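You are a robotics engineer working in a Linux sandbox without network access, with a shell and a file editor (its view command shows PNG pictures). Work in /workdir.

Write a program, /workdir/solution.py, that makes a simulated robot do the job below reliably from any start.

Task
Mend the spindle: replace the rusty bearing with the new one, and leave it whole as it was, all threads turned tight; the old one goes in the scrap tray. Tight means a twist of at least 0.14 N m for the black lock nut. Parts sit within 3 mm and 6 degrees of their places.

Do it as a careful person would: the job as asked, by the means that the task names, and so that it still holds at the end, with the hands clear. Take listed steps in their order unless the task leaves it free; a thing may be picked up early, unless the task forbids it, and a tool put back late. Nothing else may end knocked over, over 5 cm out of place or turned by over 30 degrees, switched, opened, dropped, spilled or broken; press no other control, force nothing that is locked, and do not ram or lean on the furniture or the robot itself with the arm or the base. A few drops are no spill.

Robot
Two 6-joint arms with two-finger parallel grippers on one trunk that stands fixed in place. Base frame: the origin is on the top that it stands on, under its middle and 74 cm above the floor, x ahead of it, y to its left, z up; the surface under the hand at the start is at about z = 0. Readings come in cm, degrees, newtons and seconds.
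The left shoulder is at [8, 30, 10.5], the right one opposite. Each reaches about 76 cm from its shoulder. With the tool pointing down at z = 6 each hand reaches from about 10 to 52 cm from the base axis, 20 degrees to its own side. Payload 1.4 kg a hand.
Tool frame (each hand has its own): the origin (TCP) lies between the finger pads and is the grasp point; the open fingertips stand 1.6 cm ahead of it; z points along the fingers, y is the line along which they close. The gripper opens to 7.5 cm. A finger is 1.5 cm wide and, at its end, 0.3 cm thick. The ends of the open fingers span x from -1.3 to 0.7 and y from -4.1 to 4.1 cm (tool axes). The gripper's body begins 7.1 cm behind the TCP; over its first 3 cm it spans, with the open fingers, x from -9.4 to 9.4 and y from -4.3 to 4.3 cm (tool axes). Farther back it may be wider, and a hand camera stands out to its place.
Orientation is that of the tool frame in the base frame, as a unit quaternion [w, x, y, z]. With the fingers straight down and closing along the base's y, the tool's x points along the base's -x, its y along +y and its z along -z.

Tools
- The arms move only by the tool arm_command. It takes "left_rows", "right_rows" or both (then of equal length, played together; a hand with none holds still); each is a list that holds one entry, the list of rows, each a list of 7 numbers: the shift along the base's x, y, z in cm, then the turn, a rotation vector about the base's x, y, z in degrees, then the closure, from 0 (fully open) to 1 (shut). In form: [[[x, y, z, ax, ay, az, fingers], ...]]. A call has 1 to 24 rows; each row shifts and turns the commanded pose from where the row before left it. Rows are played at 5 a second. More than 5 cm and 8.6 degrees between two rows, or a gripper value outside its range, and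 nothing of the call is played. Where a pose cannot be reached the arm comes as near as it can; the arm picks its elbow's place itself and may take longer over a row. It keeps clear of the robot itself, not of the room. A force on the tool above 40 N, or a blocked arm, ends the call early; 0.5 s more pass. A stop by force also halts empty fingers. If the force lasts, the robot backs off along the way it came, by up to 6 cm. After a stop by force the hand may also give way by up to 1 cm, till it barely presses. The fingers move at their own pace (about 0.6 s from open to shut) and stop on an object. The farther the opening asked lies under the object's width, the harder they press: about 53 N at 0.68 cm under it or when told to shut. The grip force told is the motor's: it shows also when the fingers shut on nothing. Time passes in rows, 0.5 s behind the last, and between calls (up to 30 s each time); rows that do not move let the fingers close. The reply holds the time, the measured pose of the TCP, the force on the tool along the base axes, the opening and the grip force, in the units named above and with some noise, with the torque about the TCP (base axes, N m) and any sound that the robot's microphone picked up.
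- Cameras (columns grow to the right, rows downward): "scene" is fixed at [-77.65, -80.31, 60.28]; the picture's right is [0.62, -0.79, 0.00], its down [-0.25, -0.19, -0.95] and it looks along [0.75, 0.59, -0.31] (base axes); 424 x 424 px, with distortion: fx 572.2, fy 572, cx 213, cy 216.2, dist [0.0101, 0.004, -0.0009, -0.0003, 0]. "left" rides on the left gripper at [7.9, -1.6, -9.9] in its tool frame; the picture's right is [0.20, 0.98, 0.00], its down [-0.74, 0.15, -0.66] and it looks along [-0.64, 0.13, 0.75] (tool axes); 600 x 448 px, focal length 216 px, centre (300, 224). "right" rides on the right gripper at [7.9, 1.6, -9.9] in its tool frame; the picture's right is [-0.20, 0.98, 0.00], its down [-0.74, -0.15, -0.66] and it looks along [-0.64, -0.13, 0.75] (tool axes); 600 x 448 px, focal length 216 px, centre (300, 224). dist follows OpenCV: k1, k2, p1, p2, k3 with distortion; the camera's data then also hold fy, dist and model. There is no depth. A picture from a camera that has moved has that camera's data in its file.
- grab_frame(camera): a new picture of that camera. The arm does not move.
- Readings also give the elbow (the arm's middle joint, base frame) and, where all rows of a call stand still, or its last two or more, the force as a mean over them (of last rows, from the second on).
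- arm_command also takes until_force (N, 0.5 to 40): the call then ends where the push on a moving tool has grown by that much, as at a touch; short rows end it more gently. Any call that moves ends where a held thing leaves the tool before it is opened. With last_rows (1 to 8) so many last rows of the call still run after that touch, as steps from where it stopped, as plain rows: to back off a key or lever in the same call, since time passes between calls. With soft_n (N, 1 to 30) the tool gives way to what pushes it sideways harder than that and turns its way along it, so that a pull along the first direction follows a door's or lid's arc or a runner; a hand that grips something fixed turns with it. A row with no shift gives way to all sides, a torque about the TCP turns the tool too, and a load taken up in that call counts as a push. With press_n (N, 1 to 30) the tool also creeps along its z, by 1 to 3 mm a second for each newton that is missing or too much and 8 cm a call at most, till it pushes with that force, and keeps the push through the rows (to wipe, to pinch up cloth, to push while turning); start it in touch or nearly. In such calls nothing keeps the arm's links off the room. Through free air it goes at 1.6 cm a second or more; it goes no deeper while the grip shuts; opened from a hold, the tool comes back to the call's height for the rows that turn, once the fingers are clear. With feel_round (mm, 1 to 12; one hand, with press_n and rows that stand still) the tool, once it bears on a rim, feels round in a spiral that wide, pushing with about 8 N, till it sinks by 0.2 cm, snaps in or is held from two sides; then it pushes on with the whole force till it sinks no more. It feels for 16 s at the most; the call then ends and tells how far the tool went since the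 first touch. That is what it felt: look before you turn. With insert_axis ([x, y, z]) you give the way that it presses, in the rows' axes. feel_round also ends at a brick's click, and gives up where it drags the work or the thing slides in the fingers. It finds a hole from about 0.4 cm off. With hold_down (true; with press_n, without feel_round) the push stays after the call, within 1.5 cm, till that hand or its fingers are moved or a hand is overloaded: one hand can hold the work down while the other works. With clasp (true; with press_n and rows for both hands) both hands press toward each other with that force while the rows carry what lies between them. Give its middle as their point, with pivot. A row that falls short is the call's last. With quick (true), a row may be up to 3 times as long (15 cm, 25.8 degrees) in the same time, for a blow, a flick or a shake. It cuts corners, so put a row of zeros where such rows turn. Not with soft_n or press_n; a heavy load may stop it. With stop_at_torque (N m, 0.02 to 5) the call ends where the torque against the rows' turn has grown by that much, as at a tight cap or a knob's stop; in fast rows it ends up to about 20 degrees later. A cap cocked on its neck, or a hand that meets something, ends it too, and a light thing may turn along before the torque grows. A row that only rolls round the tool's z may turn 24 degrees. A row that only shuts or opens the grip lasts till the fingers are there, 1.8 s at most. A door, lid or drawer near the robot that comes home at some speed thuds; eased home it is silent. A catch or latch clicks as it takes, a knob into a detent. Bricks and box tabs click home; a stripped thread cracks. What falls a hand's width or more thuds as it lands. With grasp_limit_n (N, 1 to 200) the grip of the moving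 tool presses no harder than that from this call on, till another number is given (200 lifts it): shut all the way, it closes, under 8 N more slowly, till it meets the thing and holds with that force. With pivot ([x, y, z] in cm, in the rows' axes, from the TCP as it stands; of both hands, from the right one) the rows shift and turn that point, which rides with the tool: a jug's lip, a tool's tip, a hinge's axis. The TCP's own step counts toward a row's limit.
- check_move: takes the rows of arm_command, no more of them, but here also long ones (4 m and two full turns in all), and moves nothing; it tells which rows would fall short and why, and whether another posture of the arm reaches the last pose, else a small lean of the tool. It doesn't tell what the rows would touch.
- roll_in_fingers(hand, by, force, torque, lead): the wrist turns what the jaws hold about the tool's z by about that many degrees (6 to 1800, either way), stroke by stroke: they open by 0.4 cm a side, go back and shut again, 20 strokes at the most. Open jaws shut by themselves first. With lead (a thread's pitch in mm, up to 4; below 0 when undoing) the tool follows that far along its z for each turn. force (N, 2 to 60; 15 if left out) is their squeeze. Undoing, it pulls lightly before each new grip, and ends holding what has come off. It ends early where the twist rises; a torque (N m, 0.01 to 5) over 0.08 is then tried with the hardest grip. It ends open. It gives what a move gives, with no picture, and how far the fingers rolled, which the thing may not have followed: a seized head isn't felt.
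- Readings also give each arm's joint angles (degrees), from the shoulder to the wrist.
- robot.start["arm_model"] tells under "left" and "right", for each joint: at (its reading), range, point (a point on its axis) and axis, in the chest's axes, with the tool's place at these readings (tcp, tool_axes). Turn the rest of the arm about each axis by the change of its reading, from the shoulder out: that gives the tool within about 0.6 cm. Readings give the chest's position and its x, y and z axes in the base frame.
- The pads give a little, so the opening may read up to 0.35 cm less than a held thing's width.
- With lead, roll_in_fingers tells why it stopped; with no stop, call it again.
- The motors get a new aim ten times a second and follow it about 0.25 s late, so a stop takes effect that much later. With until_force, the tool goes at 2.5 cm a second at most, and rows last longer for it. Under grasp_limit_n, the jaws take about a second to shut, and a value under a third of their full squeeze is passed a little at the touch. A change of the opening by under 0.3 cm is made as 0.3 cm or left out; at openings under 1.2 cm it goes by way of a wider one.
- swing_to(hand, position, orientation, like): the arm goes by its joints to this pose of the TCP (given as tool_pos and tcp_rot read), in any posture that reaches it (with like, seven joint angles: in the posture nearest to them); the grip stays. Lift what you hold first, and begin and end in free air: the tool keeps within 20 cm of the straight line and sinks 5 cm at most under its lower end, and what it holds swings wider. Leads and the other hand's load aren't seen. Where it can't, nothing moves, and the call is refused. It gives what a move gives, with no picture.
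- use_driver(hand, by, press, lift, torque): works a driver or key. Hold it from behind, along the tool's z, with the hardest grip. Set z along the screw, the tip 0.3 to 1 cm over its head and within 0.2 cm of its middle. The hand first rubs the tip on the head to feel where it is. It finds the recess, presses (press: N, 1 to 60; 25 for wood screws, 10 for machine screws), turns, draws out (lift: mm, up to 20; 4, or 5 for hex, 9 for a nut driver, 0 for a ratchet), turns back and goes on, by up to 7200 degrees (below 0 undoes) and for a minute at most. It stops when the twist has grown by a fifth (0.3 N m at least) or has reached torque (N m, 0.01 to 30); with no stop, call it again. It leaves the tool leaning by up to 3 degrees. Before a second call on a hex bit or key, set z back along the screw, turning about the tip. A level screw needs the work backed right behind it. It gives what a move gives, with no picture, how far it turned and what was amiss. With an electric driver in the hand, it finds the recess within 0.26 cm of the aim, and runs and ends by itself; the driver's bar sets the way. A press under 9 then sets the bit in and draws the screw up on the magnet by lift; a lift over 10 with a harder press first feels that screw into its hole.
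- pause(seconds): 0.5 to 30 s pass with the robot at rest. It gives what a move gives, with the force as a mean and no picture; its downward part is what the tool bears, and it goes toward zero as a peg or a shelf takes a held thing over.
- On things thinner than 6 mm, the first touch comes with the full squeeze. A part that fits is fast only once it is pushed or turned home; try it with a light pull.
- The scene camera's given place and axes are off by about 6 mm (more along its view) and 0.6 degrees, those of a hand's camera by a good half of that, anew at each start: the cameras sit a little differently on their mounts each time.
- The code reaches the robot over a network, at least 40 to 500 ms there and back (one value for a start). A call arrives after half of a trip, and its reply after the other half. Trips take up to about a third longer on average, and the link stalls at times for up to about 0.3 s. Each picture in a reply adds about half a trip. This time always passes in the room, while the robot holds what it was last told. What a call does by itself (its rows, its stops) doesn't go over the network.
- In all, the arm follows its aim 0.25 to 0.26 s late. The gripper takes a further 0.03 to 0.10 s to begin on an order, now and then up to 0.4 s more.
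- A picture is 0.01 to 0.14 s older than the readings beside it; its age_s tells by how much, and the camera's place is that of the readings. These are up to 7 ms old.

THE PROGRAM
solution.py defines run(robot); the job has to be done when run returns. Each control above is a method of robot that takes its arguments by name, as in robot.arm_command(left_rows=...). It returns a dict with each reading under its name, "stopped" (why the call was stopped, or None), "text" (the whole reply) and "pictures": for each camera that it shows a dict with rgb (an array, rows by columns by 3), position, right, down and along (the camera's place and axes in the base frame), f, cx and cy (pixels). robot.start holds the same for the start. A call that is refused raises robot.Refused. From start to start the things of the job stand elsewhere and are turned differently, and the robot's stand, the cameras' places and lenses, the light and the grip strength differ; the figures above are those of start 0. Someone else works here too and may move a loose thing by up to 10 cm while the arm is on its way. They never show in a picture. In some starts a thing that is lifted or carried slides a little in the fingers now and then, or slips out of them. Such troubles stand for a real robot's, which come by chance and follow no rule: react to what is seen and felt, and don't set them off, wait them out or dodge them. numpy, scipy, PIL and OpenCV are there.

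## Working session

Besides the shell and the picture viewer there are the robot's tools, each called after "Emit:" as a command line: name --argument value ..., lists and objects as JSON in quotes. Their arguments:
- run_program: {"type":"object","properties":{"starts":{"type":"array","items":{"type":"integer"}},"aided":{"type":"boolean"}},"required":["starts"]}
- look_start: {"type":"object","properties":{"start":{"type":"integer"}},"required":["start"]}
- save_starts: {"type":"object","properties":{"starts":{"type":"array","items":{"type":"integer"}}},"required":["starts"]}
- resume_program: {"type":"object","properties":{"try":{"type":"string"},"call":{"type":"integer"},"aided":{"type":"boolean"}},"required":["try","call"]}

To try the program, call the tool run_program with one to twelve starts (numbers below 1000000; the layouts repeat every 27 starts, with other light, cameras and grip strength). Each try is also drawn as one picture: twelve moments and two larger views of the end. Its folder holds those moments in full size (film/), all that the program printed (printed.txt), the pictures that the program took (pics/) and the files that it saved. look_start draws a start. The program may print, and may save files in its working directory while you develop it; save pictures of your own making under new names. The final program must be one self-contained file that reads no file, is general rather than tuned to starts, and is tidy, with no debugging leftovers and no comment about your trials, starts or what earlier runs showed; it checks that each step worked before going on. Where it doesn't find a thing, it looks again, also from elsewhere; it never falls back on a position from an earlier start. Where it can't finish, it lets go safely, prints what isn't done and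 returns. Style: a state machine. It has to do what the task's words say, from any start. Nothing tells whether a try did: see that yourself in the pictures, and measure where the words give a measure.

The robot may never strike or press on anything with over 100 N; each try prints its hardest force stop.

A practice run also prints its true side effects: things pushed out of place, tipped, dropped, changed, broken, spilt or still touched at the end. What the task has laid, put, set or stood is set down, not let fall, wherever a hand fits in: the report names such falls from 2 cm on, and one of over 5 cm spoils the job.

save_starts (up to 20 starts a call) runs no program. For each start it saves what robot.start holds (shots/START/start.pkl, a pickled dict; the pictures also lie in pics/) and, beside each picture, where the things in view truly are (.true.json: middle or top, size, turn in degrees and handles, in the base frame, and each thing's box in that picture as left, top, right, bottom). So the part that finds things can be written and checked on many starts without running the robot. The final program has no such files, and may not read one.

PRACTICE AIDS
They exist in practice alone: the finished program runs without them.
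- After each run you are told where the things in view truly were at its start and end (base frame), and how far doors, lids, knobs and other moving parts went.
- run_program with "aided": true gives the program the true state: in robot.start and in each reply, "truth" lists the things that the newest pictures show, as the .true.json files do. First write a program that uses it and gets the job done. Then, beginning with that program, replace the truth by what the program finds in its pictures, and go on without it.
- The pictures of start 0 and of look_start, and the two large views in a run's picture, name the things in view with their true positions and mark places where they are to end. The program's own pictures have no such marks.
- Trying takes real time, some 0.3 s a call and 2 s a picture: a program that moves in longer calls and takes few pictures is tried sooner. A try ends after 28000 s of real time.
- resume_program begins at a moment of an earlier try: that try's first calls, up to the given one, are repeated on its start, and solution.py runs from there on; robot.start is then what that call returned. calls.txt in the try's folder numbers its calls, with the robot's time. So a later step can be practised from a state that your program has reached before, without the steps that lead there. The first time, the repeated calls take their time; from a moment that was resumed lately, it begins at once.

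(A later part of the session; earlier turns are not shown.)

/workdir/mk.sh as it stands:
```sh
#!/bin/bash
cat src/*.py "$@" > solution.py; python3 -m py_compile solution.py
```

Emit:
run_program --starts '[179,180,181,182,183,184,185,186,188,189,190,191]' --aided false

```text
start 179: the program ran to its end; ended at 1038 s after 537 calls; force stops 0; side effects: none; picture: runs/069_start179/film.png
truly, at the start (base frame, cm): steel spacer sleeve middle [14.0, -5.0, 9.3], turned -90.0 degrees; red bearing middle [14.0, -5.0, 10.6], turned -90.0 degrees; black flinger ring middle [14.0, -5.0, 11.7], turned -90.0 degrees; toothed pulley middle [14.0, -5.0, 12.9], turned -90.0 degrees; brass thrust collar middle [14.0, -5.0, 14.1], turned -90.0 degrees; black lock nut middle [14.0, -5.0, 15.2], turned -90.0 degrees; rusty bearing middle [14.0, -5.0, 7.9], turned -90.0 degrees; scrap top [21.0, -35.0, 0.4], turned -90.0 degrees; oil can middle [47.0, 40.0, 9.3], turned -90.0 degrees; scrap tray middle [21.0, -35.0, 1.5], turned -90.0 degrees; yellow-marked valve body middle [34.5, -53.0, 2.5], turned -90.0 degrees; leaflet middle [33.3, -2.7, 13.3], turned -89.0 degrees
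truly, at the end (base frame, cm): new bearing middle [14.0, -5.0, 7.9], turned -40.0 degrees; steel spacer sleeve middle [14.0, -5.0, 9.3], turned -92.0 degrees; red bearing middle [14.0, -5.0, 10.6], turned -91.0 degrees; black flinger ring middle [14.0, -5.0, 11.7], turned -93.0 degrees; toothed pulley middle [14.0, -5.0, 12.9], turned -92.0 degrees; brass thrust collar middle [14.0, -5.0, 14.1], turned -92.0 degrees; black lock nut middle [14.0, -5.0, 15.2], turned 174.0 degrees; rusty bearing middle [20.5, -35.2, 1.1], turned 141.0 degrees; scrap top [21.0, -35.0, 0.4], turned -90.0 degrees; scrap tray middle [21.0, -35.0, 1.5], turned -90.0 degrees; leaflet middle [33.3, -2.7, 13.3], turned -89.0 degrees; yellow-marked valve body middle [34.5, -53.0, 2.5], turned -90.0 degrees
The spindle is mended and the rusty bearing is in the scrap tray.

start 180: the program ran to its end; ended at 986 s after 502 calls; force stops 0; side effects: none; picture: runs/069_start180/film.png
truly, at the start (base frame, cm): new bearing middle [16.1, 15.1, 0.7], turned -17.0 degrees; steel spacer sleeve middle [14.0, -5.0, 9.3], turned -90.0 degrees; red bearing middle [14.0, -5.0, 10.6], turned -90.0 degrees; black flinger ring middle [14.0, -5.0, 11.7], turned -90.0 degrees; toothed pulley middle [14.0, -5.0, 12.9], turned -90.0 degrees; brass thrust collar middle [14.0, -5.0, 14.1], turned -90.0 degrees; black lock nut middle [14.0, -5.0, 15.2], turned -90.0 degrees; rusty bearing middle [14.0, -5.0, 7.9], turned -90.0 degrees; scrap top [21.0, -35.0, 0.4], turned -90.0 degrees; oil can middle [47.0, 40.0, 9.3], turned -90.0 degrees; scrap tray middle [21.0, -35.0, 1.5], turned -90.0 degrees; leaflet middle [46.2, -9.5, 13.3], turned -82.0 degrees; yellow-marked valve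 body middle [34.5, -53.0, 2.5], turned -90.0 degrees
truly, at the end (base frame, cm): new bearing middle [14.0, -5.0, 7.9], turned -60.0 degrees; steel spacer sleeve middle [14.0, -5.0, 9.3], turned -90.0 degrees; red bearing middle [14.0, -5.0, 10.6], turned -91.0 degrees; black flinger ring middle [14.0, -5.0, 11.7], turned -91.0 degrees; toothed pulley middle [14.0, -5.0, 12.9], turned -91.0 degrees; brass thrust collar middle [14.0, -5.0, 14.1], turned -91.0 degrees; black lock nut middle [14.0, -5.0, 15.2], turned 153.0 degrees; rusty bearing middle [20.6, -35.1, 1.1], turned 142.0 degrees; scrap top [21.0, -35.0, 0.4], turned -90.0 degrees; scrap tray middle [21.0, -35.0, 1.5], turned -90.0 degrees; oil can middle [47.0, 40.0, 9.3], turned -90.0 degrees; leaflet middle [46.2, -9.5, 13.3], turned -82.0 degrees; yellow-marked valve body middle [34.5, -53.0, 2.5], turned -90.0 degrees
The spindle is mended and the rusty bearing is in the scrap tray.

start 181: the program ran to its end; ended at 1011 s after 528 calls; force stops 0; side effects: none; picture: runs/069_start181/film.png
truly, at the start (base frame, cm): new bearing middle [21.2, 5.2, 0.7], turned 179.0 degrees; steel spacer sleeve middle [14.0, -5.0, 9.3], turned -90.0 degrees; red bearing middle [14.0, -5.0, 10.6], turned -90.0 degrees; black flinger ring middle [14.0, -5.0, 11.7], turned -90.0 degrees; toothed pulley middle [14.0, -5.0, 12.9], turned -90.0 degrees; brass thrust collar middle [14.0, -5.0, 14.1], turned -90.0 degrees; black lock nut middle [14.0, -5.0, 15.2], turned -90.0 degrees; rusty bearing middle [14.0, -5.0, 7.9], turned -90.0 degrees; scrap top [21.0, -35.0, 0.4], turned -90.0 degrees; oil can middle [47.0, 40.0, 9.3], turned -90.0 degrees; scrap tray middle [21.0,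 -35.0, 1.5], turned -90.0 degrees; yellow-marked valve body middle [34.5, -53.0, 2.5], turned -90.0 degrees; leaflet middle [46.3, -3.9, 13.3], turned -96.0 degrees
truly, at the end (base frame, cm): new bearing middle [14.0, -5.0, 7.9], turned 161.0 degrees; steel spacer sleeve middle [14.0, -5.0, 9.3], turned -90.0 degrees; red bearing middle [14.0, -5.0, 10.6], turned -91.0 degrees; black flinger ring middle [14.0, -5.0, 11.7], turned -93.0 degrees; toothed pulley middle [14.0, -5.0, 12.9], turned -91.0 degrees; brass thrust collar middle [14.0, -5.0, 14.1], turned -91.0 degrees; black lock nut middle [14.0, -5.0, 15.2], turned -178.0 degrees; rusty bearing middle [20.8, -35.1, 1.1], turned 157.0 degrees; scrap top [21.0, -35.0, 0.4], turned -90.0 degrees; scrap tray middle [21.0, -35.0, 1.5], turned -90.0 degrees; oil can middle [47.0, 40.0, 9.3], turned -90.0 degrees; yellow-marked valve body middle [34.5, -53.0, 2.5], turned -90.0 degrees; leaflet middle [46.3, -3.9, 13.3], turned -96.0 degrees
pick: the lock nut is not where it was
The spindle is mended and the rusty bearing is in the scrap tray.

start 182: the program ran to its end; ended at 958 s after 535 calls; force stops 0; side effects: none; picture: runs/069_start182/film.png
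truly, at the start (base frame, cm): steel spacer sleeve middle [14.0, 5.0, 9.3], turned -90.0 degrees; red bearing middle [14.0, 5.0, 10.6], turned -90.0 degrees; black flinger ring middle [14.0, 5.0, 11.7], turned -90.0 degrees; toothed pulley middle [14.0, 5.0, 12.9], turned -90.0 degrees; brass thrust collar middle [14.0, 5.0, 14.1], turned -90.0 degrees; black lock nut middle [14.0, 5.0, 15.2], turned -90.0 degrees; rusty bearing middle [14.0, 5.0, 7.9], turned -90.0 degrees; scrap top [21.0, -25.0, 0.4], turned -90.0 degrees; scrap tray middle [21.0, -25.0, 1.5], turned -90.0 degrees; yellow-marked valve body middle [34.5, -43.0, 2.5], turned -90.0 degrees; oil can middle [47.0, 50.0, 9.3], turned -90.0 degrees; leaflet middle [44.7, -6.6, 13.3], turned -78.0 degrees
truly, at the end (base frame, cm): new bearing middle [14.0, 5.0, 7.9], turned 2.0 degrees; steel spacer sleeve middle [14.0, 5.0, 9.3], turned -93.0 degrees; red bearing middle [14.0, 5.0, 10.6], turned -91.0 degrees; black flinger ring middle [14.0, 5.0, 11.7], turned -91.0 degrees; toothed pulley middle [14.0, 5.0, 12.9], turned -90.0 degrees; brass thrust collar middle [14.0, 5.0, 14.1], turned -91.0 degrees; black lock nut middle [14.0, 5.0, 15.2], turned 165.0 degrees; rusty bearing middle [20.9, -25.1, 1.1], turned 176.0 degrees; scrap top [21.0, -25.0, 0.4], turned -90.0 degrees; scrap tray middle [21.0, -25.0, 1.5], turned -90.0 degrees; yellow-marked valve body middle [34.5, -43.0, 2.5], turned -90.0 degrees; oil can middle [47.0, 50.0, 9.3], turned -90.0 degrees; leaflet middle [44.7, -6.6, 13.3], turned -78.0 degrees
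The spindle is mended and the rusty bearing is in the scrap tray.

start 183: the program ran to its end; ended at 999 s after 490 calls; force stops 0; side effects: none; picture: runs/069_start183/film.png
truly, at the start (base frame, cm): new bearing middle [22.4, 15.3, 0.7], turned 26.0 degrees; steel spacer sleeve middle [14.0, 5.0, 9.3], turned -90.0 degrees; red bearing middle [14.0, 5.0, 10.6], turned -90.0 degrees; black flinger ring middle [14.0, 5.0, 11.7], turned -90.0 degrees; toothed pulley middle [14.0, 5.0, 12.9], turned -90.0 degrees; brass thrust collar middle [14.0, 5.0, 14.1], turned -90.0 degrees; black lock nut middle [14.0, 5.0, 15.2], turned -90.0 degrees; rusty bearing middle [14.0, 5.0, 7.9], turned -90.0 degrees; yellow-marked valve body middle [34.5, -43.0, 2.5], turned -90.0 degrees; oil can middle [47.0, 50.0, 9.3], turned -90.0 degrees; leaflet middle [46.4, 9.0, 13.3], turned -102.0 degrees; scrap tray middle [21.0, -25.0, 1.5], turned -90.0 degrees
truly, at the end (base frame, cm): new bearing middle [14.0, 5.0, 7.9], turned -4.0 degrees; black flinger ring middle [14.0, 5.0, 11.7], turned -86.0 degrees; toothed pulley middle [14.0, 5.0, 12.9], turned -88.0 degrees; brass thrust collar middle [14.0, 5.0, 14.1], turned -88.0 degrees; black lock nut middle [14.0, 5.0, 15.2], turned -178.0 degrees; rusty bearing middle [21.2, -25.3, 1.1], turned 177.0 degrees; scrap top [21.0, -25.0, 0.4], turned -90.0 degrees; scrap tray middle [21.0, -25.0, 1.5], turned -90.0 degrees; yellow-marked valve body middle [34.5, -43.0, 2.5], turned -90.0 degrees; leaflet middle [46.4, 9.0, 13.3], turned -102.0 degrees; oil can middle [47.0, 50.0, 9.3], turned -90.0 degrees
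The spindle is mended and the rusty bearing is in the scrap tray.

start 184: the program ran to its end; ended at 1089 s after 566 calls; force stops 0; side effects: none; picture: runs/069_start184/film.png
truly, at the start (base frame, cm): new bearing middle [23.7, 15.6, 0.7], turned -34.0 degrees; steel spacer sleeve middle [14.0, 5.0, 9.3], turned -90.0 degrees; red bearing middle [14.0, 5.0, 10.6], turned -90.0 degrees; black flinger ring middle [14.0, 5.0, 11.7], turned -90.0 degrees; toothed pulley middle [14.0, 5.0, 12.9], turned -90.0 degrees; brass thrust collar middle [14.0, 5.0, 14.1], turned -90.0 degrees; black lock nut middle [14.0, 5.0, 15.2], turned -90.0 degrees; rusty bearing middle [14.0, 5.0, 7.9], turned -90.0 degrees; scrap top [21.0, -25.0, 0.4], turned -90.0 degrees; yellow-marked valve body middle [34.5, -43.0, 2.5], turned -90.0 degrees; leaflet middle [41.6, 13.9, 13.3], turned -93.0 degrees; scrap tray middle [21.0, -25.0, 1.5], turned -90.0 degrees; oil can middle [47.0, 50.0, 9.3], turned -90.0 degrees
truly, at the end (base frame, cm): new bearing middle [14.0, 5.0, 7.9], turned 11.0 degrees; steel spacer sleeve middle [14.0, 5.0, 9.3], turned -88.0 degrees; red bearing middle [14.0, 5.0, 10.6], turned -87.0 degrees; black flinger ring middle [14.0, 5.0, 11.7], turned -87.0 degrees; toothed pulley middle [14.0, 5.0, 12.9], turned -87.0 degrees; brass thrust collar middle [14.0, 5.0, 14.1], turned -87.0 degrees; black lock nut middle [14.0, 5.0, 15.2], turned 160.0 degrees; rusty bearing middle [21.1, -25.1, 1.1], turned 176.0 degrees; scrap top [21.0, -25.0, 0.4], turned -90.0 degrees; scrap tray middle [21.0, -25.0, 1.5], turned -90.0 degrees; yellow-marked valve body middle [34.5, -43.0, 2.5], turned -90.0 degrees; leaflet middle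 [41.6, 13.9, 13.3], turned -93.0 degrees; oil can middle [47.0, 50.0, 9.3], turned -90.0 degrees
pick: the new bearing is not where it was
The spindle is mended and the rusty bearing is in the scrap tray.

start 185: the program ran to its end; ended at 982 s after 517 calls; force stops 0; side effects: none; picture: runs/069_start185/film.png
truly, at the start (base frame, cm): new bearing middle [15.6, 17.4, 0.7], turned -16.0 degrees; steel spacer sleeve middle [14.0, 5.0, 9.3], turned -90.0 degrees; red bearing middle [14.0, 5.0, 10.6], turned -90.0 degrees; black flinger ring middle [14.0, 5.0, 11.7], turned -90.0 degrees; toothed pulley middle [14.0, 5.0, 12.9], turned -90.0 degrees; brass thrust collar middle [14.0, 5.0, 14.1], turned -90.0 degrees; black lock nut middle [14.0, 5.0, 15.2], turned -90.0 degrees; rusty bearing middle [14.0, 5.0, 7.9], turned -90.0 degrees; scrap top [21.0, -25.0, 0.4], turned -90.0 degrees; yellow-marked valve body middle [34.5, -43.0, 2.5], turned -90.0 degrees; oil can middle [47.0, 50.0, 9.3], turned -90.0 degrees; scrap tray middle [21.0, -25.0, 1.5], turned -90.0 degrees; leaflet middle [43.2, 0.3, 13.3], turned -83.0 degrees
truly, at the end (base frame, cm): new bearing middle [14.0, 5.0, 7.9], turned -56.0 degrees; black flinger ring middle [14.0, 5.0, 11.7], turned -88.0 degrees; toothed pulley middle [14.0, 5.0, 12.9], turned -90.0 degrees; brass thrust collar middle [14.0, 5.0, 14.1], turned -90.0 degrees; black lock nut middle [14.0, 5.0, 15.2], turned 170.0 degrees; rusty bearing middle [20.8, -25.1, 1.1], turned 176.0 degrees; scrap top [21.0, -25.0, 0.4], turned -90.0 degrees; scrap tray middle [21.0, -25.0, 1.5], turned -90.0 degrees; yellow-marked valve body middle [34.5, -43.0, 2.5], turned -90.0 degrees; oil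 can middle [47.0, 50.0, 9.3], turned -90.0 degrees; leaflet middle [43.2, 0.3, 13.3], turned -83.0 degrees
The spindle is mended and the rusty bearing is in the scrap tray.

start 186: the program ran to its end; ended at 1191 s after 566 calls; force stops 0; side effects: none; picture: runs/069_start186/film.png
truly, at the start (base frame, cm): new bearing middle [12.7, 13.6, 0.7], turned -10.0 degrees; steel spacer sleeve middle [14.0, -5.0, 9.3], turned -90.0 degrees; red bearing middle [14.0, -5.0, 10.6], turned -90.0 degrees; black flinger ring middle [14.0, -5.0, 11.7], turned -90.0 degrees; toothed pulley middle [14.0, -5.0, 12.9], turned -90.0 degrees; brass thrust collar middle [14.0, -5.0, 14.1], turned -90.0 degrees; black lock nut middle [14.0, -5.0, 15.2], turned -90.0 degrees; rusty bearing middle [14.0, -5.0, 7.9], turned -90.0 degrees; scrap top [21.0, -35.0, 0.4], turned -90.0 degrees; oil can middle [47.0, 40.0, 9.3], turned -90.0 degrees; scrap tray middle [21.0, -35.0, 1.5], turned -90.0 degrees; yellow-marked valve body middle [34.5, -53.0, 2.5], turned -90.0 degrees; leaflet middle [37.5, 3.3, 13.3], turned -90.0 degrees
truly, at the end (base frame, cm): new bearing middle [14.0, -5.0, 7.9], turned -41.0 degrees; steel spacer sleeve middle [14.0, -5.0, 9.3], turned -91.0 degrees; red bearing middle [14.0, -5.0, 10.6], turned -91.0 degrees; black flinger ring middle [14.0, -5.0, 11.7], turned -102.0 degrees; toothed pulley middle [14.0, -5.0, 12.9], turned -102.0 degrees; brass thrust collar middle [14.0, -5.0, 14.1], turned -102.0 degrees; black lock nut middle [14.0, -5.0, 15.2], turned 169.0 degrees; rusty bearing middle [20.9, -35.1, 1.1], turned 140.0 degrees; scrap top [21.0, -35.0, 0.4], turned -90.0 degrees; scrap tray middle [21.0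, -35.0, 1.5], turned -90.0 degrees; oil can middle [47.0, 40.0, 9.3], turned -90.0 degrees; yellow-marked valve body middle [34.5, -53.0, 2.5], turned -90.0 degrees; leaflet middle [37.5, 3.3, 13.3], turned -90.0 degrees
put_on: the flinger ring does not go down the shaft
The spindle is mended and the rusty bearing is in the scrap tray.

start 188: the program ran to its end; ended at 975 s after 506 calls; force stops 0; side effects: none; picture: runs/069_start188/film.png
truly, at the start (base frame, cm): new bearing middle [28.0, 19.4, 0.7], turned 155.0 degrees; steel spacer sleeve middle [14.0, -5.0, 9.3], turned -90.0 degrees; red bearing middle [14.0, -5.0, 10.6], turned -90.0 degrees; black flinger ring middle [14.0, -5.0, 11.7], turned -90.0 degrees; toothed pulley middle [14.0, -5.0, 12.9], turned -90.0 degrees; brass thrust collar middle [14.0, -5.0, 14.1], turned -90.0 degrees; black lock nut middle [14.0, -5.0, 15.2], turned -90.0 degrees; rusty bearing middle [14.0, -5.0, 7.9], turned -90.0 degrees; scrap top [21.0, -35.0, 0.4], turned -90.0 degrees; oil can middle [47.0, 40.0, 9.3], turned -90.0 degrees; scrap tray middle [21.0, -35.0, 1.5], turned -90.0 degrees; leaflet middle [44.9, -17.1, 13.3], turned -101.0 degrees; yellow-marked valve body middle [34.5, -53.0, 2.5], turned -90.0 degrees
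truly, at the end (base frame, cm): new bearing middle [14.0, -5.0, 7.9], turned 103.0 degrees; steel spacer sleeve middle [14.0, -5.0, 9.3], turned -91.0 degrees; red bearing middle [14.0, -5.0, 10.6], turned -92.0 degrees; black flinger ring middle [14.0, -5.0, 11.7], turned -92.0 degrees; toothed pulley middle [14.0, -5.0, 12.9], turned -90.0 degrees; brass thrust collar middle [14.0, -5.0, 14.1], turned -91.0 degrees; black lock nut middle [14.0, -5.0, 15.2], turned 167.0 degrees; rusty bearing middle [20.8, -35.0, 1.1], turned 137.0 degrees; scrap top [21.0, -35.0, 0.4], turned -90.0 degrees; scrap tray middle [21.0, -35.0, 1.5], turned -90.0 degrees; leaflet middle [44.9, -17.1, 13.3], turned -101.0 degrees; oil can middle [47.0, 40.0, 9.3], turned -90.0 degrees; yellow-marked valve body middle [34.5, -53.0, 2.5], turned -90.0 degrees
The spindle is mended and the rusty bearing is in the scrap tray.

start 189: the program ran to its end; ended at 957 s after 515 calls; force stops 0; side effects: none; picture: runs/069_start189/film.png
truly, at the start (base frame, cm): new bearing middle [24.2, 21.0, 0.7], turned 67.0 degrees; steel spacer sleeve middle [14.0, -5.0, 9.3], turned -90.0 degrees; red bearing middle [14.0, -5.0, 10.6], turned -90.0 degrees; black flinger ring middle [14.0, -5.0, 11.7], turned -90.0 degrees; toothed pulley middle [14.0, -5.0, 12.9], turned -90.0 degrees; brass thrust collar middle [14.0, -5.0, 14.1], turned -90.0 degrees; black lock nut middle [14.0, -5.0, 15.2], turned -90.0 degrees; rusty bearing middle [14.0, -5.0, 7.9], turned -90.0 degrees; scrap top [21.0, -35.0, 0.4], turned -90.0 degrees; oil can middle [47.0, 40.0, 9.3], turned -90.0 degrees; leaflet middle [44.6, -13.8, 13.3], turned -106.0 degrees; scrap tray middle [21.0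, -35.0, 1.5], turned -90.0 degrees; yellow-marked valve body middle [34.5, -53.0, 2.5], turned -90.0 degrees
truly, at the end (base frame, cm): new bearing middle [14.0, -5.0, 7.9], turned -4.0 degrees; steel spacer sleeve middle [14.0, -5.0, 9.3], turned -91.0 degrees; red bearing middle [14.0, -5.0, 10.6], turned -90.0 degrees; black flinger ring middle [14.0, -5.0, 11.7], turned -91.0 degrees; toothed pulley middle [14.0, -5.0, 12.9], turned -91.0 degrees; brass thrust collar middle [14.0, -5.0, 14.1], turned -92.0 degrees; black lock nut middle [14.0, -5.0, 15.2], turned 154.0 degrees; rusty bearing middle [20.6, -35.0, 1.1], turned 142.0 degrees; scrap top [21.0, -35.0, 0.4], turned -90.0 degrees; scrap tray middle [21.0, -35.0, 1.5], turned -90.0 degrees; leaflet middle [44.6, -13.8, 13.3], turned -106.0 degrees; oil can middle [47.0, 40.0, 9.3], turned -90.0 degrees; yellow-marked valve body middle [34.5, -53.0, 2.5], turned -90.0 degrees
take_off: the lock nut has left the fingers
park: the left arm was stopped on its way
The spindle is mended and the rusty bearing is in the scrap tray.

start 190: the program ran to its end; ended at 897 s after 515 calls; force stops 0; side effects: none; picture: runs/069_start190/film.png
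truly, at the start (base frame, cm): steel spacer sleeve middle [14.0, -5.0, 9.3], turned -90.0 degrees; red bearing middle [14.0, -5.0, 10.6], turned -90.0 degrees; black flinger ring middle [14.0, -5.0, 11.7], turned -90.0 degrees; toothed pulley middle [14.0, -5.0, 12.9], turned -90.0 degrees; black lock nut middle [14.0, -5.0, 15.2], turned -90.0 degrees; rusty bearing middle [14.0, -5.0, 7.9], turned -90.0 degrees; scrap top [21.0, -35.0, 0.4], turned -90.0 degrees; oil can middle [47.0, 40.0, 9.3], turned -90.0 degrees; scrap tray middle [21.0, -35.0, 1.5], turned -90.0 degrees; leaflet middle [45.0, -8.4, 13.3], turned -102.0 degrees; yellow-marked valve body middle [34.5, -53.0, 2.5], turned -90.0 degrees
truly, at the end (base frame, cm): new bearing middle [14.0, -5.0, 7.9], turned 147.0 degrees; steel spacer sleeve middle [14.0, -5.0, 9.3], turned -89.0 degrees; red bearing middle [14.0, -5.0, 10.6], turned -90.0 degrees; black flinger ring middle [14.0, -5.0, 11.7], turned -90.0 degrees; toothed pulley middle [14.0, -5.0, 12.9], turned -89.0 degrees; brass thrust collar middle [14.0, -5.0, 14.1], turned -89.0 degrees; black lock nut middle [14.0, -5.0, 15.2], turned 179.0 degrees; rusty bearing middle [20.7, -35.2, 1.1], turned 159.0 degrees; scrap top [21.0, -35.0, 0.4], turned -90.0 degrees; scrap tray middle [21.0, -35.0, 1.5], turned -90.0 degrees; oil can middle [47.0, 40.0, 9.3], turned -90.0 degrees; yellow-marked valve body middle [34.5, -53.0, 2.5], turned -90.0 degrees; leaflet middle [45.0, -8.4, 13.3], turned -102.0 degrees
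The spindle is mended and the rusty bearing is in the scrap tray.

start 191: the program ran to its end; ended at 1076 s after 572 calls; force stops 0; side effects: none; picture: runs/069_start191/film.png
truly, at the start (base frame, cm): new bearing middle [5.1, 15.5, 0.7], turned 68.0 degrees; steel spacer sleeve middle [14.0, -5.0, 9.3], turned -90.0 degrees; red bearing middle [14.0, -5.0, 10.6], turned -90.0 degrees; black flinger ring middle [14.0, -5.0, 11.7], turned -90.0 degrees; toothed pulley middle [14.0, -5.0, 12.9], turned -90.0 degrees; brass thrust collar middle [14.0, -5.0, 14.1], turned -90.0 degrees; black lock nut middle [14.0, -5.0, 15.2], turned -90.0 degrees; rusty bearing middle [14.0, -5.0, 7.9], turned -90.0 degrees; scrap top [21.0, -35.0, 0.4], turned -90.0 degrees; oil can middle [47.0, 40.0, 9.3], turned -90.0 degrees; scrap tray middle [21.0, -35.0, 1.5], turned -90.0 degrees; yellow-marked valve body middle [34.5, -53.0, 2.5], turned -90.0 degrees; leaflet middle [43.7, 6.1, 13.3], turned -95.0 degrees
truly, at the end (base frame, cm): new bearing middle [14.0, -5.0, 7.9], turned 64.0 degrees; steel spacer sleeve middle [14.0, -5.0, 9.3], turned -91.0 degrees; red bearing middle [14.0, -5.0, 10.6], turned -90.0 degrees; black flinger ring middle [14.0, -5.0, 11.7], turned -91.0 degrees; toothed pulley middle [14.0, -5.0, 12.9], turned -90.0 degrees; brass thrust collar middle [14.0, -5.0, 14.1], turned -92.0 degrees; black lock nut middle [14.0, -5.0, 15.2], turned 164.0 degrees; rusty bearing middle [20.7, -35.2, 1.1], turned 158.0 degrees; scrap top [21.0, -35.0, 0.4], turned -90.0 degrees; scrap tray middle [21.0, -35.0, 1.5], turned -90.0 degrees; yellow-marked valve body middle [34.5, -53.0, 2.5], turned -90.0 degrees; leaflet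 middle [43.7, 6.1, 13.3], turned -95.0 degrees
pick: the fingers did not get round the new bearing
The spindle is mended and the rusty bearing is in the scrap tray.
```

```bash
cd /workdir && for p in 020 021 035 037 051 052 063 064 068 069; do echo $p $(ls -d runs/${p}_* | wc -l) notdown $(cat runs/${p}_*/printed.txt | grep -c "not go down") feels $(cat runs/${p}_*/log.txt 2>/dev/null | grep -c "feel "); done; grep -n -B16 -A12 "not go down" runs/069_start186/log.txt | cut -c1-200 | sed 's/  */ /g'; grep -B7 -A3 '!!! pick' runs/069_start191/log.txt | cut -c1-200| sed 's/  */ /g'
```

```text
020 12 notdown 0 feels 3
021 12 notdown 0 feels 6
035 12 notdown 0 feels 12
037 12 notdown 0 feels 0
051 12 notdown 2 feels 14
052 12 notdown 0 feels 0
063 12 notdown 0 feels 2
064 12 notdown 0 feels 12
068 12 notdown 1 feels 13
069 12 notdown 1 feels 13
297- settle 370 4 miss [-0. -0.06 0.19]
298- grip flinger ring dw -0.27 [0.68 0. 1.42] pitch 26.0
299- held 374 True rate 0.71 sup 0.59/100 [ 0.29 0.03 0.02 -0.37] p [0.41 0.03 1.53] pitch 25.6 load [22.25 48.06 2.35] lag [0.11 0.29 0.78] F [-0.7 -0.7 -1.9] w 4.73/45 
300-== put_on call 374 t 782.8 left ['new', 'spacer', 'red'] rise 0.00 load flinger ring cpu 50
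301- spindle 377 True sup 0.59/454 [-0.07 -0.06 -0.01 -0.03 -0.16 -0.07] S [14.55 -5.31 -2.41]
302- held 377 True rate 0.71 sup 0.58/100 [ 0.02 -0.02 0.03 0.32] p [0.38 0.01 1.51] pitch 26.0 load-S [-0.04 -0.04 17.8 ] lag [-0.01 0.08 0.05] F [-1.3 4.5 -2.7] w 4.73/45 
303- settle 381 4 miss [-0.02 -0.04 0.04]
304- spindle 382 True sup 0.62/455 [ 0.01 0.01 -0.01 0.1 -0. 0.12] S [14.55 -5.31 -2.41]
305- held 382 True rate 0.74 sup 0.73/101 [-0.07 -0.01 0.06 0.46] p [ 0.41 -0. 1.43] pitch 26.4 load-S [-0.01 0.07 16.72] lag [-0.13 0.31 -0.63] F [-0.1 0.5 1.5] w 4.73/45 
306- settle 387 5 miss [ 0.08 -0.21 -0.01]
307- slide 388 True None miss [ 0.04 -0.45 1.1 ] load-S [ 0.06 -0.52 16.21] lag [-0.09 0.43 -1.02] F [ 1. -1.7 7.1] w 4.73/45
308- feel 0.25 load-S [ 0.2 -0.39 16.18] lag [ 0.03 0.42 -0.49] F [-1.7 3.6 -1.4] w 4.73/45
309- slide 390 True None miss [ 0.07 -0.38 1.17] load-S [ 0.08 -0.46 16.17] lag [-0.07 0.38 -1.1 ] F [ 0.2 -3. 7.1] w 4.73/45
310- feel 0.33 load-S [ 0.29 -0.74 16.2 ] lag [ 0.15 0.33 -0.41] F [-0.9 3.9 -1.9] w 4.73/45
311- slide 392 True None miss [ 0.23 -0.68 1.19] load-S [ 0.24 -0.75 16.2 ] lag [-0.26 0.61 -1.04] F [ 0.7 -2.3 7. ] w 4.73/45
312- feel 0.41 load-S [ 0.16 -0.76 16.22] lag [ 0.19 0.31 -0.4 ] F [-1.6 4.5 -3.8] w 4.73/45
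313:!!! put_on: the flinger ring does not go down the shaft
314-== recover call 393 t 828.8 left ['new', 'spacer', 'red'] rise 0.00 load flinger ring cpu 51
315- slide 394 True 16 miss [ 0.22 -0.15 -0.23] load-S [ 0.23 -0.15 16.87] lag [-0.12 0.26 0.14] F [-0.6 3.5 -3.3] w 4.73/45
316-== put_on call 396 t 832.8 left ['new', 'spacer', 'red'] rise 0.00 load flinger ring cpu 51
317- spindle 398 True sup 0.60/446 [ 0.01 -0.02 0.02 -0.01 -0.1 0.11] S [14.55 -5.31 -2.41]
318- held 398 True rate 0.69 sup 0.68/102 [-0.03 -0.01 0.02 0.48] p [ 0.43 -0.01 1.39] pitch 26.9 load-S [ 0.08 0.01 18.08] lag [-0.16 0.25 -0.04] F [-1.1 3.9 -3.4] w 4.73/45 
319- settle 403 5 miss [ 0.17 -0.01 -0.14]
320- spindle 404 True sup 0.61/448 [-0.09 0. 0. 0.1 0.05 -0.16] S [14.55 -5.31 -2.41]
321- held 404 True rate 0.72 sup 0.68/102 [-0.01 -0. 0.01 0.06] p [ 0.44 -0.02 1.38] pitch 27.0 load-S [ 0.05 0.01 16.51] lag [0.03 0.24 0.33] F [ 0.6 -4. 2.2] w 4.73/45 
322- settle 409 5 miss [ 0.1 -0.02 -0.15]
323- slide 410 True None miss [-0.12 0. -0.4 ] load-S [-0.13 0.02 14.54] lag [-0.04 0.13 0.19] F [ 1. -3.2 2.5] w 4.73/45
324- slide 411 True None miss [-0.15 0.05 0.26] load-S [-0.15 0.04 13.6 ] lag [ 0.23 0.1 -0.07] F [ 0.7 -0.5 1.4] w 4.73/45
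325- slide 412 True None miss [-0.11 -0.01 -0.24] load-S [-0.13 0.01 12.16] lag [ 0.38 0.06 -0.41] F [-0.4 1.6 1.4] w 4.73/45
 STOP 252 None ["left hand out of reach, approached as far as the arm can: row 2 (row 2: the arm would meet the robot's body; short by 0.3 cm and 0.0 degrees)"]
 slide 252 False 12 miss [-0.03 -0.39 2.72] tcp [ 4.48 14.79 5.01] lag [0. 0. 0.] F [-0.2 -1.6 2. ] w 6.52/0
 STOP 253 None ["left hand out of reach, approached as far as the arm can: row 1 (row 1: the arm would meet the robot's body; short by 1.8 cm and 1.0 degrees)"]
 STOP 254 None ["left hand out of reach, approached as far as the arm can: row 1 (row 1: the arm would meet the robot's body; short by 1.8 cm and 1.0 degrees)"]
 STOP 255 None ["left hand out of reach, approached as far as the arm can: row 1 (row 1: the arm would meet the robot's body; short by 1.8 cm and 1.0 degrees)"]
 STOP 256 None ["left hand out of reach, approached as far as the arm can: row 1 (row 1: the arm would meet the robot's body; short by 1.7 cm and 1.0 degrees)"]
 settle 256 4 miss [-0.03 -0.38 2.7 ]
!!! pick: the fingers did not get round the new bearing
== recover call 256 t 532.9 left [] rise 0.00 load None cpu 52
== pick call 259 t 537.2 left [] rise 0.00 load None cpu 52
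 plan (0, np.float64(20.0)) call 280
```

```bash
cd /workdir && ./mk.sh && cp solution.py final_070.py && awk 'length>120' solution.py; wc -l solution.py; grep -nE "open\(|pickle|truth|import |print\(" solution.py; python3 -m pyflakes solution.py 2>&1 | head; tail -5 solution.py
```

```text
1819 solution.py
6:from collections import Counter, namedtuple
7:from contextlib import suppress
8:from functools import cached_property
9:from itertools import cycle, product
11:import cv2
12:import numpy as np
13:from scipy.spatial import ConvexHull
14:from scipy.spatial.transform import Rotation
1150:                print("%s: %s" % (state.__name__, trouble))
1799:        print("The spindle is mended and the rusty bearing is in the scrap tray.")
1815:        print("Not done: " + "; ".join(undone + ["the lock nut has not been tightened"] * (not self.tight)) + ".")
python3.13: No module named pyflakes
        print("Not done: " + "; ".join(undone + ["the lock nut has not been tightened"] * (not self.tight)) + ".")


def run(robot):
    Job(robot).run()
```

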